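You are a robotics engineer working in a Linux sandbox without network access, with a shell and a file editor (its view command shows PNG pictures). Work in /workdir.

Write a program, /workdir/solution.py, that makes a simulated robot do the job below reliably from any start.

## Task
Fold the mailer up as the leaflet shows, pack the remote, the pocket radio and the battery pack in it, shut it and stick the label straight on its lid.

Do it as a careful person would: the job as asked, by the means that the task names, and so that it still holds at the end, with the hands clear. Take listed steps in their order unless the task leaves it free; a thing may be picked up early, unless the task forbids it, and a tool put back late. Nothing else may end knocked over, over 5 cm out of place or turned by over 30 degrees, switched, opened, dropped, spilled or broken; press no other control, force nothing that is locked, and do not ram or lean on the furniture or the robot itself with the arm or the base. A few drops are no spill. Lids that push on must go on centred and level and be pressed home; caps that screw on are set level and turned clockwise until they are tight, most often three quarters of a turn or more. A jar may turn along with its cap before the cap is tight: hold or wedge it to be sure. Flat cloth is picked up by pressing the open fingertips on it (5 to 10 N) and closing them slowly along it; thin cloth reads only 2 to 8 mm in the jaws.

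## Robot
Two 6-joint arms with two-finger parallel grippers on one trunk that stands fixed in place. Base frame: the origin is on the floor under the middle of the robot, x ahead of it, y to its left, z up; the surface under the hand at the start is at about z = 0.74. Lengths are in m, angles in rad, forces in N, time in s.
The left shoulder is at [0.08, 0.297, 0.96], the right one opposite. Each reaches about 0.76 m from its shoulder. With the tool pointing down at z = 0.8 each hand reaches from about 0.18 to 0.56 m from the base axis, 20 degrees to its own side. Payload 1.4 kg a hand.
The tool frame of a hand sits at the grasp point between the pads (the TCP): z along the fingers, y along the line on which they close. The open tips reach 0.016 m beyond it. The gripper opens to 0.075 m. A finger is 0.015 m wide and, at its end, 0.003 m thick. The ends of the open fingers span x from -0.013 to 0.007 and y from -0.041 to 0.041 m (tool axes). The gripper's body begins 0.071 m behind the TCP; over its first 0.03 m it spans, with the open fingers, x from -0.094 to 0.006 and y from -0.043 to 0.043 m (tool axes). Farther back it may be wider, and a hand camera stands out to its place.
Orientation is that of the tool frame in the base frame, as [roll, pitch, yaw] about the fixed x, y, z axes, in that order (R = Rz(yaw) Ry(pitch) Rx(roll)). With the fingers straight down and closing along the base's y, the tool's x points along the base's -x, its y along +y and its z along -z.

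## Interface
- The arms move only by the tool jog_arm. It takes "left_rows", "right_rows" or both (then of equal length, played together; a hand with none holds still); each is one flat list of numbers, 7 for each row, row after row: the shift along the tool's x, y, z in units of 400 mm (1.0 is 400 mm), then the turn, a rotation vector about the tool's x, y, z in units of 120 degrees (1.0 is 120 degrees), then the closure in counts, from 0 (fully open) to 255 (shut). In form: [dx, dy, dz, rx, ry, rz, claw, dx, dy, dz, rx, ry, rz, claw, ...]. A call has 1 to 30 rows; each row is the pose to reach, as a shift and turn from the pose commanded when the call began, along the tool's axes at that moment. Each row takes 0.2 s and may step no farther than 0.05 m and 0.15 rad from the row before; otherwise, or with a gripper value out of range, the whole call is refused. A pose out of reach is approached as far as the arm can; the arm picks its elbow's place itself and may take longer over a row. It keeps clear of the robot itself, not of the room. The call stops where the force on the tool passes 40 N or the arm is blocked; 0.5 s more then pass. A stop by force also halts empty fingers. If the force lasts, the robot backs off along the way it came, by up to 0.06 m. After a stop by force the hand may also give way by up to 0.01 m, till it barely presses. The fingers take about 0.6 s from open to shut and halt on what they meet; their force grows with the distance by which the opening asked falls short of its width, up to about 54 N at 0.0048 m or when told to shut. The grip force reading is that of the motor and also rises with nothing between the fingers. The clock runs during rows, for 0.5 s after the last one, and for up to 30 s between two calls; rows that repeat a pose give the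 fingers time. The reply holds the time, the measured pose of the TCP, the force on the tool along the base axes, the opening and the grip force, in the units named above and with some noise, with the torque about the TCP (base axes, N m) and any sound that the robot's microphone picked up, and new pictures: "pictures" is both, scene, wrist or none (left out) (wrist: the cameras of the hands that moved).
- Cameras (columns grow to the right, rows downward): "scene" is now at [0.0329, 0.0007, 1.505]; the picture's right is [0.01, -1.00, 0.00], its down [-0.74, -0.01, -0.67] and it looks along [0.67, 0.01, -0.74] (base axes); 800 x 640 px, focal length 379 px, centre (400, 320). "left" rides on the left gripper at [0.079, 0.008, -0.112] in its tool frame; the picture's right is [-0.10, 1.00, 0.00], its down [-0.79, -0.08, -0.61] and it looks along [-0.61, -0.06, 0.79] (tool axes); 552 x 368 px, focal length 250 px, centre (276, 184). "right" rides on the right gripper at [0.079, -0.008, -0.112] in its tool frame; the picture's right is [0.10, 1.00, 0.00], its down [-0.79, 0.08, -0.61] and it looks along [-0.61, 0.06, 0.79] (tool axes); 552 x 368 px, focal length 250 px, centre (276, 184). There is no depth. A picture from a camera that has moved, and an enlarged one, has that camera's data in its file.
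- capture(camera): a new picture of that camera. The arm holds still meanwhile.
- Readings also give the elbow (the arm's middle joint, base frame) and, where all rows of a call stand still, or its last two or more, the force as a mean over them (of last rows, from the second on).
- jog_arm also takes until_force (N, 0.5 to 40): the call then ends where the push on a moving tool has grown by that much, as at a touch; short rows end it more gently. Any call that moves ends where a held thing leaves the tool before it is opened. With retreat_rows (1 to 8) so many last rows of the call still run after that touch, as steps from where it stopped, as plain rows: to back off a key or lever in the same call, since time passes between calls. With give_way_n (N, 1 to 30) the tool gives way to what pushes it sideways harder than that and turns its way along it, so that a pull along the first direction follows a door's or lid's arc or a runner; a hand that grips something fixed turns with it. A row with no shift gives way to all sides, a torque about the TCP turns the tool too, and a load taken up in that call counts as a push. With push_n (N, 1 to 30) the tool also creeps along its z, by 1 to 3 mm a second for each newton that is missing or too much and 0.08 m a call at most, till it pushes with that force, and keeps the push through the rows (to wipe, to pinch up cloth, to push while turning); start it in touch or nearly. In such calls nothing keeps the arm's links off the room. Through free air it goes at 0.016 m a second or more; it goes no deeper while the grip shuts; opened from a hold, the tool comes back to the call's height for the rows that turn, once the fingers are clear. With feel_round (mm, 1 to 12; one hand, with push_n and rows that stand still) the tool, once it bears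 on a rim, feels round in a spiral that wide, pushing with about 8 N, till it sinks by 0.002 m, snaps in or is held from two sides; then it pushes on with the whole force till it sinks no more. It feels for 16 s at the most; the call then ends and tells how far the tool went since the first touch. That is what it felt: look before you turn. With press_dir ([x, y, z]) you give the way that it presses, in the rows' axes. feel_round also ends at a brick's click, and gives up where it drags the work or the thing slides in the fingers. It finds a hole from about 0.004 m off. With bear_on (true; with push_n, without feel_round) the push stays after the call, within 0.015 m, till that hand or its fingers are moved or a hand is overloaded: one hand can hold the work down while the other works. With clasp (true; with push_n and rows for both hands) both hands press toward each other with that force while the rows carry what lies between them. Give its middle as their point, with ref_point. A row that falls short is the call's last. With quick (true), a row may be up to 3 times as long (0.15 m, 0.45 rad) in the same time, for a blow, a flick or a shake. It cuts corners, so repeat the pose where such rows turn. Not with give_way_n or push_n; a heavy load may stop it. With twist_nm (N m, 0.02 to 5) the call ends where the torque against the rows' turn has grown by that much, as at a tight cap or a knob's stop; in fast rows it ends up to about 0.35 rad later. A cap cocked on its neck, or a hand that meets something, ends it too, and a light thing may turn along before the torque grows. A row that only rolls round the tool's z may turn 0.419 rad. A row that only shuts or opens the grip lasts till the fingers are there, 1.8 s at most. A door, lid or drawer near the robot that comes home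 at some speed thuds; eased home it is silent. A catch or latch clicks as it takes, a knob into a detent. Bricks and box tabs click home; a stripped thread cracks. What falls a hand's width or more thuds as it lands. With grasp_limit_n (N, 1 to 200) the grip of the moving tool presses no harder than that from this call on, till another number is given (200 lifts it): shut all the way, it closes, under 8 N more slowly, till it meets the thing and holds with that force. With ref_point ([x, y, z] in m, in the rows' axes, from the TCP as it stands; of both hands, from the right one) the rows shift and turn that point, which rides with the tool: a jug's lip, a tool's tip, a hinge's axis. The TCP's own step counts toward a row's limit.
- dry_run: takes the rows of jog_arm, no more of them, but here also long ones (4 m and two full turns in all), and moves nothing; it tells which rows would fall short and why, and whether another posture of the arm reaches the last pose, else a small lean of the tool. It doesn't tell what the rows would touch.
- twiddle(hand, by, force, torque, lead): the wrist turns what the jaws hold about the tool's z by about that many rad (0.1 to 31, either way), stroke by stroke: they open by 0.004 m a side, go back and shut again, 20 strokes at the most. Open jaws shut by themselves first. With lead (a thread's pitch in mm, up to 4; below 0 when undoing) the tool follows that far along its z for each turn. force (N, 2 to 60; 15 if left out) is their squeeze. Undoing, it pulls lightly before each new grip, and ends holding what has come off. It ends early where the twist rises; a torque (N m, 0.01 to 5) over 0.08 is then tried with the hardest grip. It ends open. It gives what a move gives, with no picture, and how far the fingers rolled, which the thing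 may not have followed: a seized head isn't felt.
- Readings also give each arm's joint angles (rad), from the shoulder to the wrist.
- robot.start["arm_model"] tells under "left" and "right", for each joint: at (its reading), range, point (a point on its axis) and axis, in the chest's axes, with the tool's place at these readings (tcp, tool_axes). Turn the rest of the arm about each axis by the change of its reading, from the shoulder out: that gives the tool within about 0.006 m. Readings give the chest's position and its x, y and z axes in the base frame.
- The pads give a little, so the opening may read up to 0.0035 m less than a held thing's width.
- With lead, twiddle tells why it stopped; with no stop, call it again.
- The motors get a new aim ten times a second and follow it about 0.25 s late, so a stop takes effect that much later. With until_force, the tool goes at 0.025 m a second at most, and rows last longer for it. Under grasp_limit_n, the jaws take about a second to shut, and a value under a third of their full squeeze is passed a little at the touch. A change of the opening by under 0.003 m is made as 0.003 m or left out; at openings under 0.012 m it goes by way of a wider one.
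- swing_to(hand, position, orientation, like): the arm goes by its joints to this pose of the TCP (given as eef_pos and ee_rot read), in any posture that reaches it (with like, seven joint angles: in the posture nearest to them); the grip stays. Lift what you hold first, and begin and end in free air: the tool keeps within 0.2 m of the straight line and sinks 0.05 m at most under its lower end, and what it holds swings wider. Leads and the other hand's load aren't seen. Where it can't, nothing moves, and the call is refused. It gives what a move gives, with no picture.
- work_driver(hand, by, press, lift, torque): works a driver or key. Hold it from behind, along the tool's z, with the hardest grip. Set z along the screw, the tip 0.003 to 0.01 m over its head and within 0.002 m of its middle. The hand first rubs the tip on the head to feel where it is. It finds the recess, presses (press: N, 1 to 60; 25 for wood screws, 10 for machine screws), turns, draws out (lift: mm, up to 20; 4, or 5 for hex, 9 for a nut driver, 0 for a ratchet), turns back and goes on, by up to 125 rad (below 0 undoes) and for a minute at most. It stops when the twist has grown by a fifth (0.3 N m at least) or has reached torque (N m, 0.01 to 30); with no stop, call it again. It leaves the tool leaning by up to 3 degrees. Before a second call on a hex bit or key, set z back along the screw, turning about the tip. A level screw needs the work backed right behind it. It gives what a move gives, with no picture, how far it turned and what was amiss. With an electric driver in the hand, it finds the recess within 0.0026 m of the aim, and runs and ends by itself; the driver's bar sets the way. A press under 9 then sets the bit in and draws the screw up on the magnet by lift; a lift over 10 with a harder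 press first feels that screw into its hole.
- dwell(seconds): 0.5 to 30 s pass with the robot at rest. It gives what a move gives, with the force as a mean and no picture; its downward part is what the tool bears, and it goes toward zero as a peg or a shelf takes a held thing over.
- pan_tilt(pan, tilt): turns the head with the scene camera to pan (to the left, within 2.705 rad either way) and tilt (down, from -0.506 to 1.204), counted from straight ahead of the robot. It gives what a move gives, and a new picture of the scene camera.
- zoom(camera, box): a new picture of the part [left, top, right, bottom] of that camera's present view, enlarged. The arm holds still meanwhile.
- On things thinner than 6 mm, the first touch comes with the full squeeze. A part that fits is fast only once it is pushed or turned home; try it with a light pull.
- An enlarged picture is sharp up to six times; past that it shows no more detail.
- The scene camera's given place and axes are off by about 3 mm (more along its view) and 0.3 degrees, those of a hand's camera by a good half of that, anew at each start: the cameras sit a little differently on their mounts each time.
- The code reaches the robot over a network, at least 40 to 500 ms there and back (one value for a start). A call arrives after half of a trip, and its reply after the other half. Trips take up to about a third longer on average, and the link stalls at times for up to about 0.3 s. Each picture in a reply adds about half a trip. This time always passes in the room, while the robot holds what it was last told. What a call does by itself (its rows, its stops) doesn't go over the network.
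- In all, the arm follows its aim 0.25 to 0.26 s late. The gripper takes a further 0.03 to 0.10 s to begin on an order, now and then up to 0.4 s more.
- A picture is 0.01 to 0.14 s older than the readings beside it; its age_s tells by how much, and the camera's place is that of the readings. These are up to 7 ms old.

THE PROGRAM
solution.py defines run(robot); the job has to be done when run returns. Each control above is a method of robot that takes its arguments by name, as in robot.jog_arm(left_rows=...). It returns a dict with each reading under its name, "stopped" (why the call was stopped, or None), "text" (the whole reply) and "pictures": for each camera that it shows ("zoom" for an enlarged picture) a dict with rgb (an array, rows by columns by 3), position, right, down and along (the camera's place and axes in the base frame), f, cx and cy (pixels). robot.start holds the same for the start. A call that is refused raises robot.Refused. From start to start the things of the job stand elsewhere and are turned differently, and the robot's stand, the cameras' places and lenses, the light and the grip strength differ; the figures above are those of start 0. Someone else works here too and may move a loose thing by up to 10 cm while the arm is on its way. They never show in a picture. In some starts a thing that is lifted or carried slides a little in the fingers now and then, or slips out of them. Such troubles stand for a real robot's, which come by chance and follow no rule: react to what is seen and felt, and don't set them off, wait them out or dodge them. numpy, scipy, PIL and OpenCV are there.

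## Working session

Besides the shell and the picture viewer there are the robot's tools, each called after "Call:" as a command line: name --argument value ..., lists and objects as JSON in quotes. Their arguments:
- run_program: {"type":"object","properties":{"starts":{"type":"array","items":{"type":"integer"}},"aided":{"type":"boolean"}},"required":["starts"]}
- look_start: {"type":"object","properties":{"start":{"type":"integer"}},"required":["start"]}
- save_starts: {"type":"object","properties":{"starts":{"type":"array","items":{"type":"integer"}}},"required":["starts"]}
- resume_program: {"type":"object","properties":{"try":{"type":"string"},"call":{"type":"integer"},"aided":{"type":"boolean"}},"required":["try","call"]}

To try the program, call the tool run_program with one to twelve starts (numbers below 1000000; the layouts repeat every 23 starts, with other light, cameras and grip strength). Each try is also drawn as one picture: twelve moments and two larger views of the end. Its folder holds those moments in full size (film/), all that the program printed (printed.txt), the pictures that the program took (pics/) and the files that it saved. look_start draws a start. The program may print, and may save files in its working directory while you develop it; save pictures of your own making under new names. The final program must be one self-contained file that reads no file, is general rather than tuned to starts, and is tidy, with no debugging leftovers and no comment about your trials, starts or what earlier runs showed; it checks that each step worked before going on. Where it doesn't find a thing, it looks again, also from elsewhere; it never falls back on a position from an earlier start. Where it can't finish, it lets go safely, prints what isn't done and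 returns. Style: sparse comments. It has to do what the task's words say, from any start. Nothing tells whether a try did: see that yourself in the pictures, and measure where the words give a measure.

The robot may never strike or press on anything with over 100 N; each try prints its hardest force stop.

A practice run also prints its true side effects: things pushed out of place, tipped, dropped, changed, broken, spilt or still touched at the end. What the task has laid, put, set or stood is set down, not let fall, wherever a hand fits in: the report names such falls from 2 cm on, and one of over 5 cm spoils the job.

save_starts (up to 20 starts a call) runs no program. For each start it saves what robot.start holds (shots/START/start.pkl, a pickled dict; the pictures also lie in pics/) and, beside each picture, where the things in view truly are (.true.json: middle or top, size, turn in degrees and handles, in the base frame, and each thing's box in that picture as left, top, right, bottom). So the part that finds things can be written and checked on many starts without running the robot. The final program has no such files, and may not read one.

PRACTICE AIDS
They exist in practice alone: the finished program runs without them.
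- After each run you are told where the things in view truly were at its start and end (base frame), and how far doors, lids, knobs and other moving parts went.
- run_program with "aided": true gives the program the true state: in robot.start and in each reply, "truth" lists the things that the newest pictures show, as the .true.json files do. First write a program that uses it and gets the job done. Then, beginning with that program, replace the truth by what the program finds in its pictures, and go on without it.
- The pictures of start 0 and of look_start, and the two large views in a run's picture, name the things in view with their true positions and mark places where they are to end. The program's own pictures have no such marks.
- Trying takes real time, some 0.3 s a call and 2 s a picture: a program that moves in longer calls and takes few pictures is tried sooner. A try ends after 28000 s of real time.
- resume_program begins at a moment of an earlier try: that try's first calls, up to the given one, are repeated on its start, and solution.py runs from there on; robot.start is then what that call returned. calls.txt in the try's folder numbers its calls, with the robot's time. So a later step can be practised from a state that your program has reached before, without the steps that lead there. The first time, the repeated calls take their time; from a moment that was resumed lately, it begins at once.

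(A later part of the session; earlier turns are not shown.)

```bash
cd /workdir; cut -c1-190 runs/051_start11/printed.txt | sed -n '/== STEP 2/,/== STEP 9/p' | grep -v CHECKPOINT | grep -v '^[0-9]* \(down\|touch\|pressed \[\|squeezed\|waited\)' 
```

```text
== STEP 2 crease the front wall
61 lifted 0.0605 16.0 [  52.2091 -122.553    20.046 ] r [47 -93 13] aim [71 -107 -32] F [0 -4 20] (445 1 -85) front=20
62 lifted 0.0602 15.6 [  52.4241 -115.2538   33.5763] r [47 -88 20] aim [65 -85 -36] F [-4 5 18] (445 1 -85) front=33
63 lifted 0.0602 15.8 [  52.4895 -114.7307   34.2435] r [47 -88 20] aim [64 -83 -36] F [2 -8 19] (445 1 -85) 
68 LOOK11 try 0 share 0.89  at [443 4 -85] moved [4 -2 2] err [-3 3 -0] front:14/15 | front=15
crease the front wall: 3 degrees short
77 lifted 0.059 9.5 [  48.5823 -120.3179   19.81  ] r [43 -91 13] aim [67 -105 -35] F [-1 -4 19] (453 0 -84) front=36
78 lifted 0.059 10.2 [  48.3058 -113.4214   32.6263] r [43 -87 19] aim [61 -83 -38] F [0 -7 18] (453 0 -84) front=50
79 lifted 0.059 9.7 [  48.2717 -114.0123   32.4216] r [43 -87 20] aim [62 -85 -38] F [-2 2 17] (453 0 -84) 
  ! 81 jog_arm ['stopped in row 3 (right hand): the held thing left the tool; the commanded pose is now the measured one']
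86 LOOK12 try 0 share 0.89  at [452 3 -84] moved [5 -1 1] err [-2 3 -0] front:24/24 | front=24
== STEP 3 crease the back wall
  choose the lid l [20.0, 0.4] room 5 slack 0.35
89 seesaw r [31 -116 2] aim [33 -117 -9] F [-0 -1 7] (452 0 -84 t13) front=13
91 under l [-102 219 38] aim [-102 220 38] F [1 2 -0] (454 0 -84 t4) wingL=4 front=20
  choose a place to hold the mailer r [0.0, 25.0, 140.0, 45.0, -60.0] room 12 slack 0.74
93 hold r [5 18 1] aim [50 -60 -85] F [4 -9 23] (454 0 -85) wingL=7 back=4
94 lifted l [-98 26 172] aim [-95 16 174] F [1 9 -2] (454 0 -85) back=94 wingL=17 lid=7
98 LOOK13 try 0 share 0.88  at [453 3 -84] moved [1 0 -0] err [-2 3 -0] back:45/44 wingL:1/10 | back=44 wingL=10 lid=1
== STEP 4 raise the front wall
  choose the front wall l [20.0, 35.0, 20.0] room 10 slack 0.93
  choose a place to hold the mailer r [70.0, 0.0, 180.0, 20.0, 0.0] room -2 slack 0.77 arm:-2@0/fin13 front:-1@5/fin12
102 hold r [73 -4 3] aim [93 -37 -47] F [0 2 17] (455 0 -84) 
104 front 86 l [-38 -24 69] aim [-33 3 87] F [-2 -5 -1] (458 2 -86) front=90
108 LOOK14 try 0 share 0.85  at [456 5 -86] moved [3 2 -2] err [-2 3 -0] front:49/50 | front=50
  choose the front wall l [20.0, 35.0, 20.0] room 11 slack 0.99
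  choose a place to hold the mailer r [70.0, 32.0, 180.0, 28.0, 0.0] room 7 slack 0.75
111 hold r [75 28 3] aim [100 -9 -56] F [-0 -1 18] (458 2 -86) 
113 front 140 l [-35 18 56] aim [-41 19 42] F [-3 -4 6] (462 5 -89) front=136
117 LOOK15 try 0 share 0.82  at [460 8 -89] moved [4 4 -3] err [-3 3 0] front:78/78 | front=78
== STEP 5 raise the back wall
  choose the lid l [16.0, -40.0, -90.0] room -17 slack 0.39 wingL:-17@5/body12 flap:-12@3/body6 lid:-11@3/fin15
  choose a place to hold the mailer r [195.0, -10.0, 180.0, 35.0, 0.0] room 12 slack 0.58
120 hold r [206 -12 4] aim [219 -43 -41] F [-6 -3 22] (462 5 -89) 
121 138 137.89779350619938 l [-58 25 43] aim [-59 13 -2] F [-7 -5 11] (465 0 -90) bearL=-5 wingL=16 back=139 bearR=-5
122 pressed 12.0 148.2875757492012 l [-57 18 35] aim [-64 -17 -24] F [-6 5 16] (465 0 -90) bearL=-22 back=147 bearR=-22
123 pressed 14.284969700319516 152.80380676727702 l [-57 16 31] aim [-69 -26 -32] F [-5 5 17] (465 0 -90) bearL=-34 back=150 bearR=-34
124 pressed 14.763446993408706 157.716420286572 l [-57 13 27] aim [-70 -28 -33] F [-6 3 17] (465 0 -90) bearL=-50 wingL=10 back=155
125 pressed 13.276878878779906 162.34877186747065 l [-58 11 22] aim [-67 -22 -28] F [-5 1 13] (465 0 -90) bearL=-69 back=160 wingL=6 lid=-4
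126 pressed 10.276878878779906 161.98995396403618 l [-58 11 23] aim [-61 -11 -18] F [-5 -0 11] (465 0 -90) bearL=-72
127 pressed 7.276878878779906 160.58761037161383 l [-57 12 24] aim [-55 1 -7] F [-4 1 9] (465 0 -90) 
128 pressed 4.641834730134372 158.90863559303008 l [-57 13 26] aim [-50 11 3] F [-5 -3 6] (465 0 -90) 
131 LOOK16 try 0 share 0.93  at [463 3 -89] moved [3 -5 -1] err [-2 3 1] back:100/98 bearL:-40/-39 bearR:-39/-39 | wingL=11 bearL=-39 lid=0 bearR=-39 back=98
== STEP 6 lean the lid back
136 clamped 0.0022 r [18 -62 12] aim [20 -64 10] F [1 -1 -0] (469 1 -89) front=90 back=94
138 LOOK17 try 0 share 0.93  at [467 4 -89] moved [4 1 0] err [-2 3 -0]  | 
  choose the lid l [115.0, 65.0, 0.0] room 12 slack 0.76
140 leant l [-71 129 149] aim [-72 130 148] F [-0 -3 0] (469 1 -89 t5) front=94 lid=-4 back=61
142 LOOK18 try 0 share 0.92  at [467 4 -89] moved [0 0 -0] err [-2 3 -0] back:82/81 | front=90 back=81
== STEP 7 fold an ear in
  choose an ear l [40.0, 0.0, 45.0, 135.0] room 10 slack 0.31
144 fearL l [-64 -37 28] aim [-63 -43 28] F [-1 3 -1] (469 1 -89) fearL=150
147 LOOK19 try 0 share 0.92  at [467 4 -89] moved [0 0 0] err [-2 2 -0] fearL:87/88 | fearL=88
== STEP 8 fold an ear in
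  choose an ear l [-5.0, -50.0, 55.0, 45.0] room -4 slack 0.50 bearL:-4@0/fin9 fearL:-3@6/fin12 wingL:2@6/fin13
149 bearL l [-62 48 35] aim [-61 49 38] F [-2 -4 3] (474 -2 -92 t2) bearL=145 back=75 wingL=14
152 LOOK20 try 0 share 0.87  at [472 1 -91] moved [4 -3 -2] err [-2 3 -0] bearL:85/85 | bearL=85 fearL=80 back=82
== STEP 9 raise the left side
== STEP 20 pack the radio
299 THING41 radio [363 378 135] true [365 375 749 135 0] 
  choose the radio l [2.0, 0.0, 0.0, 12.0, -1.0, 0.0] room 1 slack 0.32 lid:1@3/arm7 flap:1@3/arm7
300 THING42 radio [361 377 135] true [365 375 749 135 0] 
303 gripped radio 0.0537 l [-337 -61 3] aim [-339 -60 6] F [1 -2 0] (433 38 -89) 
305 THING43 radio [396 9 17] true [411 10 847 91 9] slid -4
308 set radio 0.0537 l [32 -20 11] aim [31 -15 12] F [0 -0 1] (433 38 -89) 
312 LOOK44 try 0 share 0.94  at [431 41 -89] moved [0 -0 -0] err [-2 3 0]  | 
313 THING45 radio [410 11 92] true [414 8 752 92 0] 
== STEP 21 pack the battery pack
314 THING46 battery pack [484 524 -3] true [486 521 748 176 0] 
  choose the battery pack l [0.0, 0.0, 0.0, 12.0, -1.0, 0.0] room -1 slack 0.52 front:-1@3/fin12
315 THING47 battery pack [486 525 -4] true [486 521 748 176 0] 
318 gripped battery pack 0.0455 l [-483 69 5] aim [-484 65 5] F [5 -9 3] (433 38 -89) 
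320 THING48 battery pack [396 -1 89] true [409 95 846 91 8] slid -4
323 set battery pack 0.0452 l [-47 -21 10] aim [-48 -18 10] F [-1 1 2] (433 38 -89) 
327 LOOK49 try 0 share 0.94  at [430 41 -89] moved [-0 -0 -0] err [-3 3 0]  | 
328 THING50 battery pack [407 93 1] true [412 90 751 91 0] 
== STEP 22 stand the lid up
331 clamped 0.0022 r [22 -66 26] aim [20 -64 29] F [-0 -0 2] (433 38 -89) 
333 LOOK51 try 0 share 0.94  at [431 41 -89] moved [0 -0 0] err [-2 3 0]  | 
  choose the lid l [180.0, 50.0, 45.0] room -7 slack 0.15 wingL:-7@1/fin9 flap:2@1/body2
335 upright l [-76 50 145] aim [-75 38 147] F [-0 6 1] (433 39 -89 t1) wingL=5 lid=12
337 LOOK52 try 0 share 0.93  at [431 42 -89] moved [0 0 0] err [-2 3 0] lid:5/nan | 
== STEP 23 fold the left wing
  choose a fold of the lid l [-20.0, -1.0] room 25 slack 0.29
340 wingL held 0.002 l [-117 55 137] aim [-120 57 140] F [1 1 -0] (433 39 -89) 
341 wingL 116.0 l [-81 40 138] aim [-80 40 141] F [-5 -0 -1] (433 39 -89) wingL=116 lid=-2
  choose a wing l [55.0, 180.0] room 7 slack 0.35
348 pinch 90 0.047 l [-92 45 138] aim [-92 46 140] F [-3 5 -2] (433 40 -89) wingL=95
349 pinch 130 0.0385 l [-67 49 137] aim [-66 51 140] F [-1 -1 -0] (433 40 -89) wingL=130
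350 pinch 160 0.022 l [-57 59 137] aim [-54 59 140] F [-0 -3 1] (433 39 -89) wingL=154
354 LOOK53 try 0 share 0.92  at [432 42 -89] moved [1 1 -0] err [-2 2 0] wingL:91/90 | wingL=90
== STEP 24 fold the tuck flap
360 LOOK54 try 0 share 0.94  at [431 42 -89] moved [-0 0 -0] err [-3 2 0]  | 
363 clamped 0.0022 l [-19 -67 27] aim [-20 -64 29] F [0 -0 1] (433 40 -88) 
365 LOOK55 try 0 share 0.94  at [431 43 -88] moved [-1 0 0] err [-2 3 -0]  | 
  choose a fold of the lid r [-150.0, 1.0] room 20 slack 0.41
368 flap held 0.002 r [31 66 216] aim [30 67 219] F [1 -4 0] (433 40 -88) 
  ! 369 jog_arm ['the left forearm leant on something, up to 9 N']
369 flap 92.0 r [37 43 191] aim [30 36 190] F [5 -2 4] (437 37 -90) flap=92 lid=1
  ! 371 jog_arm ['the left forearm leant on something, up to 29 N']
  ! 372 jog_arm ['the left forearm leant on something, up to 27 N']
  ! 373 jog_arm ['the left forearm leant on something, up to 6 N']
== STEP 25 fold the right wing
  choose a fold of the lid r [-160.0, 1.0] room 4 slack 0.32
  ! 376 jog_arm ['the left forearm leant on something, up to 6 N']
376 wingR held 0.002 r [123 69 138] aim [120 65 140] F [0 1 -0] (442 37 -89) 
  ! 377 jog_arm ['the left forearm leant on something, up to 10 N']
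377 wingR 116.0 r [80 51 165] aim [80 40 141] F [23 -7 9] (437 39 -93 t7) wingR=93 lid=-6 flap=81
  choose a wing r [55.0, 180.0] room 7 slack 0.13
384 pinch 90 0.047 r [97 48 138] aim [92 46 140] F [2 3 -1] (435 43 -91) wingR=88 lid=0
385 pinch 130 0.0393 r [70 49 137] aim [66 51 140] F [2 -4 0] (435 43 -91) wingR=124 lid=-4 flap=52
386 pinch 160 0.0213 r [62 59 138] aim [54 59 140] F [3 -3 1] (435 44 -90) wingR=150
390 LOOK56 try 0 share 0.92  at [433 47 -90] moved [3 4 -2] err [-2 3 -0] wingR:89/88 | wingR=88
== STEP 26 turn the box for the label
  choose the label r [-15.0, -1.0, 40.0, 40.0] room 15 slack 0.31
== STEP 27 shut the lid
396 LOOK57 try 0 share 0.94  at [430 45 -89] moved [-3 -1 1] err [-3 2 0]  | 
shut the lid: the right arm cannot reach the lid
397 LOOK58 try 0 share 0.93  at [430 45 -89] moved [0 0 0] err [-3 2 0] lid:-2/nan | 
shut the lid: the right arm cannot reach the lid
398 LOOK59 try 0 share 0.94  at [430 45 -89] moved [0 0 -0] err [-3 2 0] lid:-2/nan | 
shut the lid: the right arm cannot reach the lid
399 LOOK60 try 0 share 0.94  at [431 45 -89] moved [0 -0 0] err [-2 2 0] lid:-3/nan | 
shut the lid: the right arm cannot reach the lid
GAVE UP shut the lid ['insist:2254']
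```

View /workdir/runs/051_start0/sheet1.jpg

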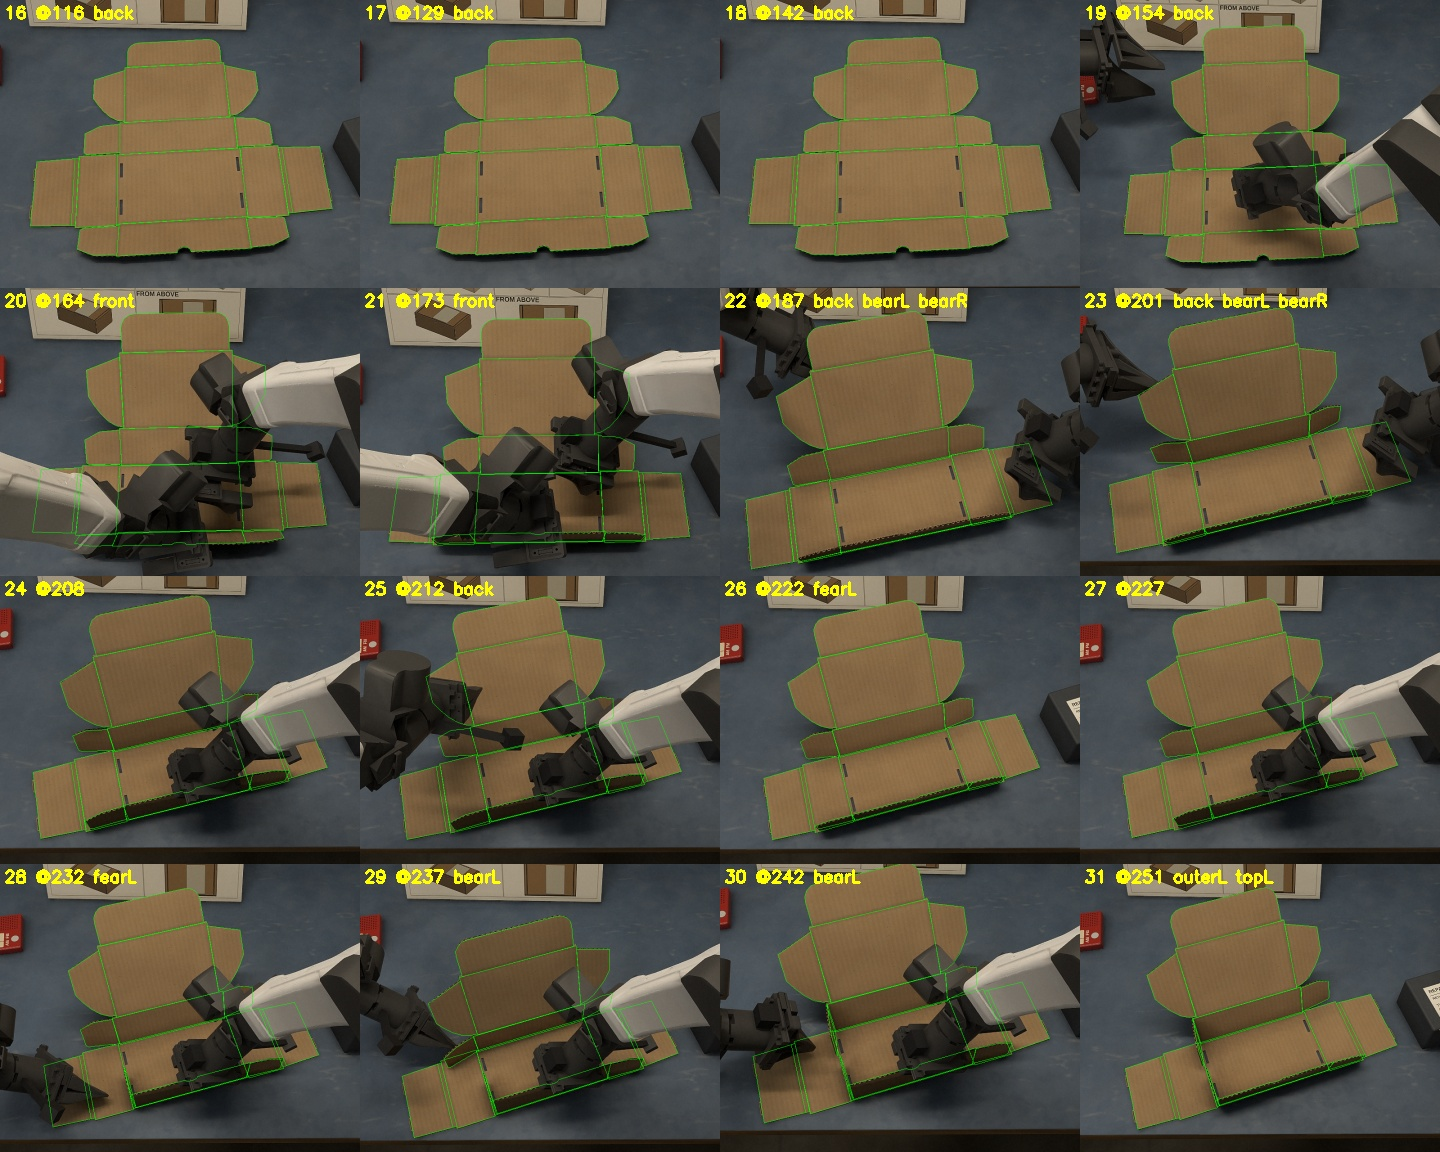

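```bash
cd /workdir; cat tmp/lib.py | head -60; cat tmp/ed.py; cat tmp/fall.sh; ls runs/051_start11/film runs/051_start11/*.jpg; cut -c1-190 runs/051_start6/printed.txt | sed -n '/== STEP 23/,/== STEP 27/p' | grep -v CHECKPOINT
```

```text
import glob,pickle,sys,time
exec(''.join(open(f).read() for f in sorted(glob.glob('/workdir/src/[a-w]_*.py'))))
np.set_printoptions(precision=4,suppress=True,linewidth=170)
def mk(cls,d):
    o=cls.__new__(cls); o.__dict__.update(d); return o
def sheet(ims,cols,size,name='/workdir/tmp/v.png'):
    S=[cv2.resize(np.ascontiguousarray(i),size,interpolation=cv2.INTER_AREA) for i in ims]; S=[s if s.ndim==3 else np.dstack([s]*3) for s in S]; S+=[0*S[0]]*(-len(S)%cols)
    cv2.imwrite(name,np.vstack([np.hstack(S[i:i+cols]) for i in range(0,len(S),cols)])[...,::-1])
def sub(f,a,b,n=1):
    f='/workdir/src/'+f+'.py'; s=open(f).read(); assert s.count(a)>=1,(f,a); s=s.replace(a,b) if n==0 else s.replace(a,b,n); open(f,'w').write(s)
def cut(f,start,end,new=''):
    f='/workdir/src/'+f+'.py'; s=open(f).read(); i=s.index(start); j=s.index(end,i) if end else len(s); open(f,'w').write(s[:i]+new+s[j:])
#!/bin/bash
# dry-run all layouts into /tmp/fake/N.txt
mkdir -p /tmp/fake; for s in ${@:-0 1 2 3 4 5 6 7 8 9 10 11}; do echo $s; done | xargs -P2 -I{} sh -c 'OMP_NUM_THREADS=1 OPENBLAS_NUM_THREADS=1 python3 /workdir/tmp/fake2.py {} > /tmp/fake/{}.txt 2>&1'
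for s in ${@:-0 1 2 3 4 5 6 7 8 9 10 11}; do echo "#### $s"; awk '/^== STEP/{st=$3} /places|SET|DREW|GAVE|CRASH|Error|FAKE|sim time|go |room -(0*[89]|[1-9][0-9])|arms -|things -|stand -[1-9][0-9]|joint [01] /{print st":"$0}' /tmp/fake/$s.txt | cut -c1-150; done
runs/051_start11/sheet0.jpg
runs/051_start11/sheet1.jpg
runs/051_start11/sheet2.jpg
runs/051_start11/sheet3.jpg

runs/051_start11/film:
00_0s.png
01_28s.png
02_66s.png
03_91s.png
04_135s.png
05_193s.png
06_282s.png
07_397s.png
08_554s.png
09_653s.png
10_766s.png
11_875s.png
== STEP 23 fold the left wing
  choose a fold of the lid l [-35.0, -1.0] room 8 slack 0.14
383 wingL held 0.0 l [-122 57 138] aim [-120 59 140] F [1 -2 0] (436 36 -97) 
384 wingL 114.0 l [-87 37 140] aim [-81 39 141] F [-4 -3 -2] (436 36 -96) wingL=125 lid=1
  choose a wing l [55.0, 180.0] room 7 slack 0.29
391 pinch 90 0.047 l [-94 44 137] aim [-92 46 140] F [-2 2 -0] (437 37 -96) wingL=97
392 pinch 130 0.0389 l [-70 48 136] aim [-66 51 140] F [-3 2 -2] (437 37 -96) wingL=128 lid=-3
393 pinch 160 0.0223 l [-59 59 137] aim [-54 59 140] F [-1 -2 1] (437 37 -96) wingL=155
397 LOOK60 try 0 share 0.93  at [435 38 -96] moved [1 1 1] err [-2 1 0] wingL:91/90 | wingL=90
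== STEP 24 fold the tuck flap
403 LOOK61 try 0 share 0.94  at [431 41 -94] moved [-4 3 2] err [-2 1 0]  | 
406 clamped 0.0023 l [-19 -68 26] aim [-20 -64 29] F [0 0 1] (431 40 -93) 
408 LOOK62 try 0 share 0.94  at [428 41 -93] moved [-2 0 0] err [-3 1 -0]  | 
  choose a fold of the lid r [-150.0, 1.0] room 20 slack 0.48
411 flap held 0.002 r [31 66 216] aim [30 68 219] F [1 -0 -1] (431 40 -93) lid=0
  ! 412 jog_arm ['the left forearm leant on something, up to 9 N']
412 flap 96.0 r [36 47 189] aim [30 37 188] F [-2 0 8] (436 36 -95) flap=96
  ! 414 jog_arm ['the left forearm leant on something, up to 36 N', 'hardest press of base, trunk or arm so far: 36 N']
  ! 415 jog_arm ['the left forearm leant on something, up to 32 N', 'hardest press of base, trunk or arm so far: 36 N']
  ! 416 jog_arm ['the left forearm leant on something, up to 7 N', 'hardest press of base, trunk or arm so far: 36 N']
== STEP 25 fold the right wing
  choose a fold of the lid r [-160.0, 1.0] room 2 slack 0.32 flap:2@4/fin10
  ! 417 jog_arm ['hardest press of base, trunk or arm so far: 36 N']
  ! 418 jog_arm ['hardest press of base, trunk or arm so far: 36 N']
  ! 419 jog_arm ['hardest press of base, trunk or arm so far: 36 N']
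419 wingR held 0.002 r [121 69 142] aim [120 65 140] F [-1 2 0] (443 34 -95) 
  ! 420 jog_arm ['hardest press of base, trunk or arm so far: 36 N']
420 wingR 116.0 r [79 43 182] aim [80 40 141] F [14 -5 15] (431 36 -103 t11) wingR=84 lid=-4 flap=88
  ! 421 dwell ['hardest press of base, trunk or arm so far: 36 N']
  ! 422 jog_arm ['hardest press of base, trunk or arm so far: 36 N']
  ! 423 jog_arm ['hardest press of base, trunk or arm so far: 36 N']
  ! 424 jog_arm ['hardest press of base, trunk or arm so far: 36 N']
  choose a wing r [55.0, 180.0] room 7 slack 0.03
  ! 425 jog_arm ['hardest press of base, trunk or arm so far: 36 N']
  ! 426 jog_arm ['hardest press of base, trunk or arm so far: 36 N']
  ! 427 jog_arm ['hardest press of base, trunk or arm so far: 36 N']
427 pinch 90 0.047 r [98 46 137] aim [92 46 140] F [2 2 -1] (442 40 -97 t1) wingR=90 lid=2
  ! 428 jog_arm ['hardest press of base, trunk or arm so far: 36 N']
428 pinch 130 0.0391 r [74 52 138] aim [66 51 140] F [2 -1 -1] (443 42 -96) wingR=120 flap=54
  ! 429 jog_arm ['hardest press of base, trunk or arm so far: 36 N']
429 pinch 160 0.0197 r [63 64 138] aim [54 59 140] F [3 -7 1] (444 44 -95) wingR=150
  ! 430 dwell ['hardest press of base, trunk or arm so far: 36 N']
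  ! 431 jog_arm ['hardest press of base, trunk or arm so far: 36 N']
  ! 432 jog_arm ['hardest press of base, trunk or arm so far: 36 N']
433 LOOK63 try 0 share 0.88  at [441 45 -95] moved [13 4 -1] err [-3 1 0] wingR:88/88 | wingR=88
== STEP 26 turn the box for the label
  choose the label r [0.0, -1.0, 40.0, 40.0] room 20 slack 0.42
  ! 434 jog_arm ['hardest press of base, trunk or arm so far: 36 N']
  ! 435 jog_arm ['hardest press of base, trunk or arm so far: 36 N']
  ! 436 jog_arm ['hardest press of base, trunk or arm so far: 36 N']
436 carried l [-22 -80 17] aim [-51 -107 -13] F [-1 -0 16] (413 50 -90) 
437 LOOK64 try 0 share 0.92  at [410 51 -90] moved [-14 1 0] err [-3 1 0]  | 
== STEP 27 shut the lid
```

```bash
cd /workdir; cat src/e_survey.py src/d_track.py
```

```text
# ---------------------------------------------------------------- getting ready
FEEDER = vec(0.12, 0.118, 0.075)


def rest_pose(arm):
    return tool_at(vec(0.2, arm.side * (0.47 if arm.side > 0 else 0.42), 0.98), -UP, vec(-1, -0.8 * arm.side, 0))


def corners(B, angles):
    F = panel_frames(B, angles)
    return np.vstack([apply(F[n], np.c_[p[3], np.zeros(len(p[3]))]) for n, p in PANELS.items()])


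def azimuth_from(arm, point):
    d = point - arm.chain.point[0]
    return np.degrees(np.arctan2(d[1], d[0]))


class Job:
    def __init__(self, robot):
        self.bot = Robot(robot)
        self.left, self.right = self.bot.arms
        self.B, self.angles, self.locked, self.holder = None, dict.fromkeys(FOLDS, 0.0), set(), None
        self.things, self.places = {}, {}

    def at(self, x, y, z):
        """A point given in mm in the mailer's frame."""
        return apply(self.B, vec(x, y, z) / 1000)

    def way(self, *d):
        """A vector given along the mailer's axes."""
        return self.B[:3, :3] @ vec(*d)

    def on(self, panel, x, y, z, **angles):
        """Where a point of the flat blank is now, or at the given angles; in mm in the mailer's frame."""
        return apply(panel_frames(np.eye(4), {**self.angles, **angles})[panel], vec(x, y, z) / 1000) * 1000

    def normal(self, panel, **angles):
        return panel_frames(self.B, {**self.angles, **angles})[panel][:3, 2]

    def half_width(self, s):
        return 105 if self.angles.get('outer' + 'LR'[s > 0], 0) > 30 else 238

    def tool(self, tip, azimuth, tilt, roll=0.0):
        """Tool pose in the mailer's frame; at roll 0 the camera trails under the hand, at 90 it is on its left."""
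        T = tool_at(vec(*tip) / 1000, heading(azimuth, tilt), heading(azimuth, tilt - 90))
        return self.B @ T @ pose(rot([0, 0, rad(roll)]))

    def tip_of(self, arm):
        return apply(inv(self.B), arm.tip) * 1000

    def park(self, *arms):
        self.bot.travel({a: rest_pose(a) for a in arms or self.bot.arms})

    def survey(self):
        """Find the blank, and level the head camera on it."""
        bot = self.bot
        self.park()
        for target in (vec(0.44, 0, TABLE), vec(0.44, 0.25, TABLE), vec(0.44, -0.25, TABLE)):
            view = bot.turn_head(target)
            view.table = bot.table = table_tint([view])
            B = find_blank(view, robot_mask(view, bot.arms))
            if B is None:
                continue
            view = bot.overview(corners(B, {}))
            mask = robot_mask(view, bot.arms, 15)
            T, _, share = camera_from_blank(view, B, mask, (40, 25, 15, 8, 4, 3), (0.1, 0.1))
            if share > 0.6:
                seen = view.T @ inv(T) @ B
                self.B = flat_pose(*view.on_plane(view.project(seen[:3, 3]), TABLE)[:2], yaw_of(seen))
                bot.head_fix = self.B @ inv(seen)
                print('blank', self.B[:3, 3], np.degrees(yaw_of(self.B)), 'fix', seen[:3, 3] - self.B[:3, 3], np.degrees(rotvec(bot.head_fix[:3, :3])), share)
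                return
        raise Trouble('the flat mailer was not found')

    def sight(self, arm, view, reaches, doubt):
        T, cov, share = camera_from_blank(view, self.B, robot_mask(view, self.bot.arms, 8), reaches, doubt)
        if share > 0.75:
            cov = cov + np.diag([0.002 ** 2] * 3 + [0.0005 ** 2] * 3)
            return arm.q, T, np.linalg.cholesky(np.linalg.inv(cov)).T

    def learn_arm(self, arm):
        """Look at the blank from several postures and fit the arm's errors."""
        bot, views, arm.sights = self.bot, [], []
        middle = apply(self.B, [0, 0.05, 0]) * 0.5 + vec(0.4, 0, TABLE) * 0.5
        for dx, dy, z, tilt, swing, roll in ((-0.04, 0.10, 0.95, 0, 0, 0), (0.02, 0.02, 0.90, 15, 15, 50), (0.03, -0.06, 0.87, 30, 0, 85),
                                             (-0.08, -0.04, 0.85, 10, -25, 30), (-0.09, 0.08, 0.86, 10, -30, -40),
                                             (0.0, 0.05, 0.85, 25, 10, -85), (0.06, 0.11, 0.88, 20, -20, -45), (-0.02, 0.0, 0.92, 12, 20, 0)):
            tip = vec(middle[0] + dx, middle[1] + arm.side * dy, z)
            azimuth = azimuth_from(arm, tip)
            reach = np.linalg.norm((tip - arm.chain.point[0])[:2])
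            out = heading(azimuth, 90)
            along = rot(out * rad(swing * arm.side)) @ heading(azimuth, max(tilt, 250 * (reach - 0.44)))
            T = tool_at(tip, along, -out) @ pose(rot([0, 0, rad(roll * arm.side)]))
            T = arm.true(arm.joints_for(T, arm.chain.at, 0.08)[0])
            view = bot.hand_view(arm, bot.travel({arm: (T, OPEN)}, pictures='wrist'))
            views.append(view)
            sight = self.sight(arm, view, (36, 28, 20, 12, 8, 5, 3) if len(arm.sights) < 2 else (12, 8, 5, 3), (0.2, 0.03))
            if sight:
                arm.sights.append(sight)
                arm.calibrate()
        arm.fingertips, arm.table = find_fingertips(arm, views), table_tint(views)
        misfit = arm.calibrate()
        print(arm.hand, len(arm.sights), len(arm.fingertips), 'rms', misfit.std(), 'base', arm.error[:6] * 1e3, np.degrees(arm.error[6:]), 'cam', (inv(arm.mount) @ arm.camera)[:3, 3] * 1e3)
        if len(arm.sights) < 4:
            raise Trouble(f'the {arm.hand} hand camera did not see the mailer')

    def measure_room(self):
        """The table's edges, the wall at its right end, and the leaflet."""
        view = self.bot.overview()
        self.low, self.high = find_table(view, robot_mask(view, self.bot.arms))
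        self.things['wall'] = pose(p=(0.5, self.low[1] - 1.01, 1)), vec(1, 1, 1)
        self.things['leaflet'] = find_leaflet(view) or (pose(p=(1.78, 0, 1)), vec(1, 1, 1))

    def get_ready(self):
        self.survey()
        self.measure_room()
        for name in ('label', *PACKING):
            self.search(name)
        for arm in self.bot.arms:
            B = self.B
            self.learn_arm(arm)
            self.park(arm)
            self.look()
            if max(np.divide(apart(B, self.B), (0.004, 0.02))) > 1:
                raise Trouble('the mailer has moved')
            self.B = B

    def note(self, name, F):
        """Keep a thing's place, and the block that the hands must avoid."""
        if name == 'label':
            F = F @ pose(rot([0, 0, np.pi * (F[0, 1] < 0)]))
            self.things['feeder'] = F @ pose(p=(0, 0.027, -FEEDER[2] / 2)), FEEDER / 2
        else:
            self.things[name] = F @ pose(p=SIZES[name] * UP / 2), SIZES[name] / 2
        self.places[name] = F
        return F

    def spot(self, view, name, near=None, z=None):
        """Find a thing in a picture: anywhere on the table, or near a place."""
        low, high = self.low, np.minimum(self.high, [0.85, 1])
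        if near is not None:
            low, high = np.maximum(low, near[:2] - 0.17), np.minimum(high, near[:2] + 0.17)
        shun = [self.things[n] for n in ('leaflet', 'feeder')[:1 + (name != 'label')] if n in self.things and self.things[n][1][0] < 0.5]
        z = z or TABLE + FEEDER[2] * (name == 'label')
        return find_thing(view, robot_mask(view, self.bot.arms, 6), name, low, high, shun, z)

    def free_view(self):
        for arm in self.bot.arms:
            if arm is not self.holder and apart(arm.now, rest_pose(arm))[0] > 0.05:
                go(self, arm, rest_pose(arm))

    def search(self, name):
        """Look for a thing from above; failing that with the hands away, and then by a hand camera."""
        bot, arm = self.bot, self.right if name == 'label' else self.left
        middle = vec(0.48, 0.3 * arm.side, TABLE)

        def views():
            half = middle + block_corners(vec(0.5, 0.7, 0))
            yield bot.overview(half, 0)
            self.free_view()
            yield bot.overview(half, 0)
            yield bot.overview()
            for dy in (0, 0.15, -0.15):
                go(self, arm, tool_at(middle + vec(-0.1, dy, 0.22), heading(0, 50), UP), OPEN)
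                yield bot.hand_view(arm)
        for view in views():
            F = self.spot(view, name)
            audit_thing(self, view, name, F)
            if F is not None:
                return self.note(name, F)
        raise Trouble(f'the {name} was not found')

    def look(self, **expected):
        """Fit the mailer anew. The folds named have just been worked on and should be near the angles given."""
        bot = self.bot
        doubts = {n: 6 if abs(a) > 8 or n == 'lid' else 2 for n, a in self.angles.items()}
        doubts.update({n: 0.5 for n in self.locked})
        doubts.update({n: max(14, abs(a - self.angles[n]) / 3) for n, a in expected.items()})
        self.angles.update(expected)
        prior = np.r_[self.B[:2, 3], yaw_of(self.B), rad([self.angles[n] for n in FOLDS])]
        spread = np.r_[0.02, 0.02, 0.1, rad([doubts[n] for n in FOLDS])]
        for attempt, (margin, reach, turns) in enumerate(((0.1, 0.03, 1), (0.15, 0.06, 5), (0.45, 0.13, 12))):
            if attempt:
                self.free_view()
                spread = spread * np.r_[2, 2, 2, [1.4] * len(FOLDS)]
            view = bot.overview(corners(self.B, self.angles), margin)
            x, doubt, share = Tracker(view, robot_mask(view, bot.arms, 4), self.at(0, 0, 40)).fit(prior, spread, reach, 0.05 * np.arange(-turns, turns + 1))
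            doubt = dict(zip(['x', 'y', 'yaw'] + FOLDS, doubt))
            clear = max(doubt['x'], doubt['y']) < 0.0015 and all(doubt[n] < rad(4) for n in expected if n[:3] not in ('top', 'inn'))
            audit(self, view, prior, spread, x, expected, share, clear, attempt)
            if share > (0.72, 0.65, 0.55)[attempt] and (clear or attempt):
                self.B, self.angles = flat_pose(*x[:3]), dict(zip(FOLDS, np.degrees(x[3:])))
                return
        raise Trouble('the mailer is not seen as it should be')


# ---------------------------------------------------------------- following the mailer's folds
FOLDS = list(PANELS)[1:]
FLUTED = 0.06
RIM_POINTS, RIM_NORMALS, RIM_IS_CUT = (np.concatenate([r[i] for r in RIMS.values()]) for i in range(3))
RIM_PANEL = np.concatenate([[k] * len(r[0]) for k, r in enumerate(RIMS.values())])
PLATES = [np.array([(*p, z) for p in panel[3] for z in (0, CARD)]) for panel in PANELS.values()]


def hangs_on(name, fold):
    return name is not None and (name == fold or hangs_on(PANELS[name][0], fold))


CARRIES = np.array([[hangs_on(name, fold) for fold in FOLDS] for name in PANELS])
LEVER = np.array([np.linalg.norm(np.cross(RIM_POINTS[CARRIES[RIM_PANEL, k]] - PANELS[n][1], PANELS[n][2]), axis=1).max() for k, n in enumerate(FOLDS)])


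class Tracker:
    """Fits the mailer to one picture, by its outline and by the flutes that show in its cut edges.

    A state is the mailer's x, y and yaw, followed by the angle of each fold in rad."""

    def __init__(self, view, mask, middle):
        self.view, self.mask = view, mask
        self.scale = view.f / np.linalg.norm(middle - view.T[:3, 3])
        self.colour = looks_like(view, 'card')
        self.card = self.colour * (1 - mask)
        light = cv2.GaussianBlur(tints(view)[1], (0, 0), 0.0003 * self.scale)
        a, b = (cv2.Sobel(light, cv2.CV_32F, *d) * self.scale / 8000 for d in ((1, 0), (0, 1)))
        aa, bb, ab = (cv2.GaussianBlur(m, (0, 0), 0.0013 * self.scale) for m in (a * a, b * b, a * b))
        self.flutes = np.sqrt(np.maximum((aa + bb) / 2 - np.hypot((aa - bb) / 2, ab), 0)) * (cv2.blur(self.colour, (5, 5)) > -0.3)

    def frames(self, x):
        return np.array(list(panel_frames(flat_pose(*x[:3]), dict(zip(FOLDS, np.degrees(x[3:])))).values()))

    def shape(self, F):
        shape = np.zeros(self.card.shape, np.uint8)
        for T, plate in zip(F, PLATES):
            cv2.fillConvexPoly(shape, cv2.convexHull(np.round(8 * self.view.project(apply(T, plate))).astype(np.int32)), 1, shift=3)
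        return shape

    def rims(self, F):
        """Middles of the rims, their outward normals and the panels' normals."""
        R = F[RIM_PANEL, :3, :3]
        return np.einsum('nij,nj->ni', R, RIM_POINTS + CARD / 2 * UP) + F[RIM_PANEL, :3, 3], np.einsum('nij,nj->ni', R, RIM_NORMALS), R[:, :, 2]

    def in_view(self, uv):
        return (self.view.sample(self.mask, uv[:, None])[:, 0] < 0.01) & (uv > 4).all(1) & (uv < [self.view.w - 5, self.view.h - 5]).all(1)

    def open_cuts(self, F, P, N):
        """Which rim points lie on cut edges that face the camera and are not hidden."""
        eye = self.view.T[:3, 3]
        rays = P - eye
        rays /= np.linalg.norm(rays, axis=1)[:, None]
        index = np.flatnonzero(RIM_IS_CUT & ((N * rays).sum(1) < -0.45) & self.in_view(self.view.project(P)))
        for k, (T, panel) in enumerate(zip(F, PANELS.values())):
            start, along = (P[index] - T[:3, 3]) @ T[:3, :3], rays[index] @ T[:3, :3]
            back = (start[:, 2] - CARD / 2) / (along[:, 2] + 1e-9)
            hit = start[:, :2] - back[:, None] * along[:, :2]
            index = index[~((back > 0.003) & (RIM_PANEL[index] != k) & (hit > panel[3].min(0)).all(1) & (hit < panel[3].max(0)).all(1))]
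        return index

    def score(self, x):
        """How well a state fits, in square millimetres of the picture."""
        F = self.frames(x)
        shape = self.shape(F)
        P, N, _ = self.rims(F)
        uv = self.view.project(P[self.open_cuts(F, P, N)])
        flutes = (np.minimum(self.view.sample(self.flutes, uv[:, None]) / FLUTED, 1) - 0.4).sum() if len(uv) else 0
        return cv2.mean(self.card, shape)[0] * cv2.countNonZero(shape) * (1000 / self.scale) ** 2 + 50 * flutes

    def locate(self, x, reach, turns):
        """Shift and turn the whole mailer to where its outline fits best."""
        k = 0.003 * self.scale
        pad, best = int(reach / 0.003), (-np.inf, x)
        card = cv2.copyMakeBorder(cv2.resize(self.card, None, fx=1 / k, fy=1 / k, interpolation=cv2.INTER_AREA), *[pad] * 4, cv2.BORDER_CONSTANT, value=0)
        distance = np.hypot(*np.mgrid[-pad:pad + 1, -pad:pad + 1])
        middle = self.view.project(vec(*x[:2], TABLE + 0.03))
        for turn in turns:
            y = x + np.r_[0, 0, turn, 0 * x[3:]]
            shape = cv2.resize(self.shape(self.frames(y)).astype(np.float32), None, fx=1 / k, fy=1 / k, interpolation=cv2.INTER_AREA)
            _, value, _, cell = cv2.minMaxLoc(cv2.matchTemplate(card, shape, cv2.TM_CCORR) - 4 * distance - 100 * abs(turn))
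            y[:2] = self.view.on_plane(middle + k * (np.array(cell) - pad), TABLE + 0.03)[:2]
            best = max(best, (value, y), key=lambda b: b[0])
        return best[1]

    def scan(self, x, prior, spread):
        """Try each fold in turn over the angles that it may have."""
        for k in np.flatnonzero(spread[3:] * LEVER > 0.003) + 3:
            step = 0.004 / LEVER[k - 3]
            count = min(int(3 * spread[k] / step), 20)
            tries = np.repeat([x], 2 * count + 2, 0)
            tries[1:, k] = prior[k] + np.linspace(-3, 3, 2 * count + 1) * spread[k]
            x = max(tries, key=lambda y: self.score(y) - 25 * ((y[k] - prior[k]) / spread[k]) ** 2)
        return x

    def measure(self, x, reach):
        """For rim points: how far the picture's edge lies off (mm), whether one was found, and how they move with the state."""
        view, F = self.view, self.frames(x)
        P, N, U = self.rims(F)
        shape, along, rays = self.shape(F), np.cross(U, N), P - view.T[:3, 3]
        across = np.cross(along, rays)
        across /= np.linalg.norm(across, axis=1)[:, None]
        uv, n = image_normals(view, P, along, across)
        half = CARD / 2 * np.where(RIM_IS_CUT, abs((across * U).sum(1)), 0.8)[:, None] * self.scale
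        steps = np.arange(-reach, reach + 1e-6, 0.0004) * self.scale
        found = []
        for s in (-1, 1):
            beyond, within = (view.sample(shape, (uv + s * n * (half + d * self.scale))[:, None])[:, 0] for d in (0.0015, -0.0015))
            i = np.flatnonzero((beyond == 0) & (within == 1) & self.in_view(uv))
            if len(i):
                offset, strength = edge_search(view, self.colour, (uv + s * n * half)[i], s * n[i], reach * self.scale, self.mask)
                found.append((i, s * offset, strength > 0.7))
        i = self.open_cuts(F, P, N)
        if len(i):
            profile = view.sample(self.flutes, uv[i, None] + n[i, None] * steps[:, None]) * (1 - 0.3 * (steps / steps[-1]) ** 2)
            peak = profile.argmax(1)
            found.append((i, steps[peak], (profile.max(1) > 0.6 * FLUTED) & (peak > 0) & (peak < len(steps) - 1)))
        i, offset, seen = (np.concatenate(part) for part in zip(*found)) if found else (np.zeros(0, int),) * 3
        pivots, axes = (np.array([T[:3] @ np.r_[PANELS[name][k], k == 1] for T, name in zip(F[1:], FOLDS)]) for k in (1, 2))
        turning = np.einsum('nkj,nj->nk', np.cross(axes, P[i, None] - pivots), across[i]) * CARRIES[RIM_PANEL[i]]
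        J = np.c_[across[i, :2], np.cross(P[i] - F[0, :3, 3], across[i])[:, 2], turning]
        return 1000 * offset / self.scale, seen.astype(bool), 1000 * J

    def refine(self, x, prior, spread, reaches):
        """The fitted state, its uncertainty, and the share of the edges in view that fit it."""
        for reach in reaches:
            offset, seen, J = self.measure(x, reach)
            step = np.zeros(len(x))
            for _ in range(4):
                weight = seen / (1 + ((offset - J @ step) / (350 * reach)) ** 2) / 4
                H = J.T * weight @ J + np.diag(spread ** -2.0)
                step = np.linalg.solve(H, J.T @ (weight * offset) + (prior - x) / spread ** 2)
            x = x + step
        return x, np.sqrt(np.diag(np.linalg.inv(H))), np.sum(seen & (abs(offset - J @ step) < 1.6)) / (len(seen) + 10)

    def fit(self, prior, spread, reach=0.03, turns=(0, -0.05, 0.05)):
        """The best of several tries, from different first guesses."""
        def guesses():
            located = self.locate(prior, reach, turns)
            yield located
            yield prior
            yield self.locate(self.scan(located, prior, spread), reach, turns)
            for d in ((0.01, 0), (-0.01, 0), (0, 0.01), (0, -0.01)):
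                yield located + np.r_[d, 0 * prior[2:]]
        best = (-np.inf,)
        for k, x in enumerate(guesses()):
            for reaches in ((0.008, 0.006, 0.004), (0.005, 0.004, 0.003, 0.003)):
                x, doubt, share = self.refine(self.scan(x, prior, spread), prior, spread, reaches)
            best = max(best, (self.score(x) - 25 * np.sum(((x - prior) / spread) ** 2), x, doubt, share), key=lambda b: b[0])
            if best[3] > (0.88, 0.82, 0.75)[min(k, 2)]:
                break
        return best[1:]
```

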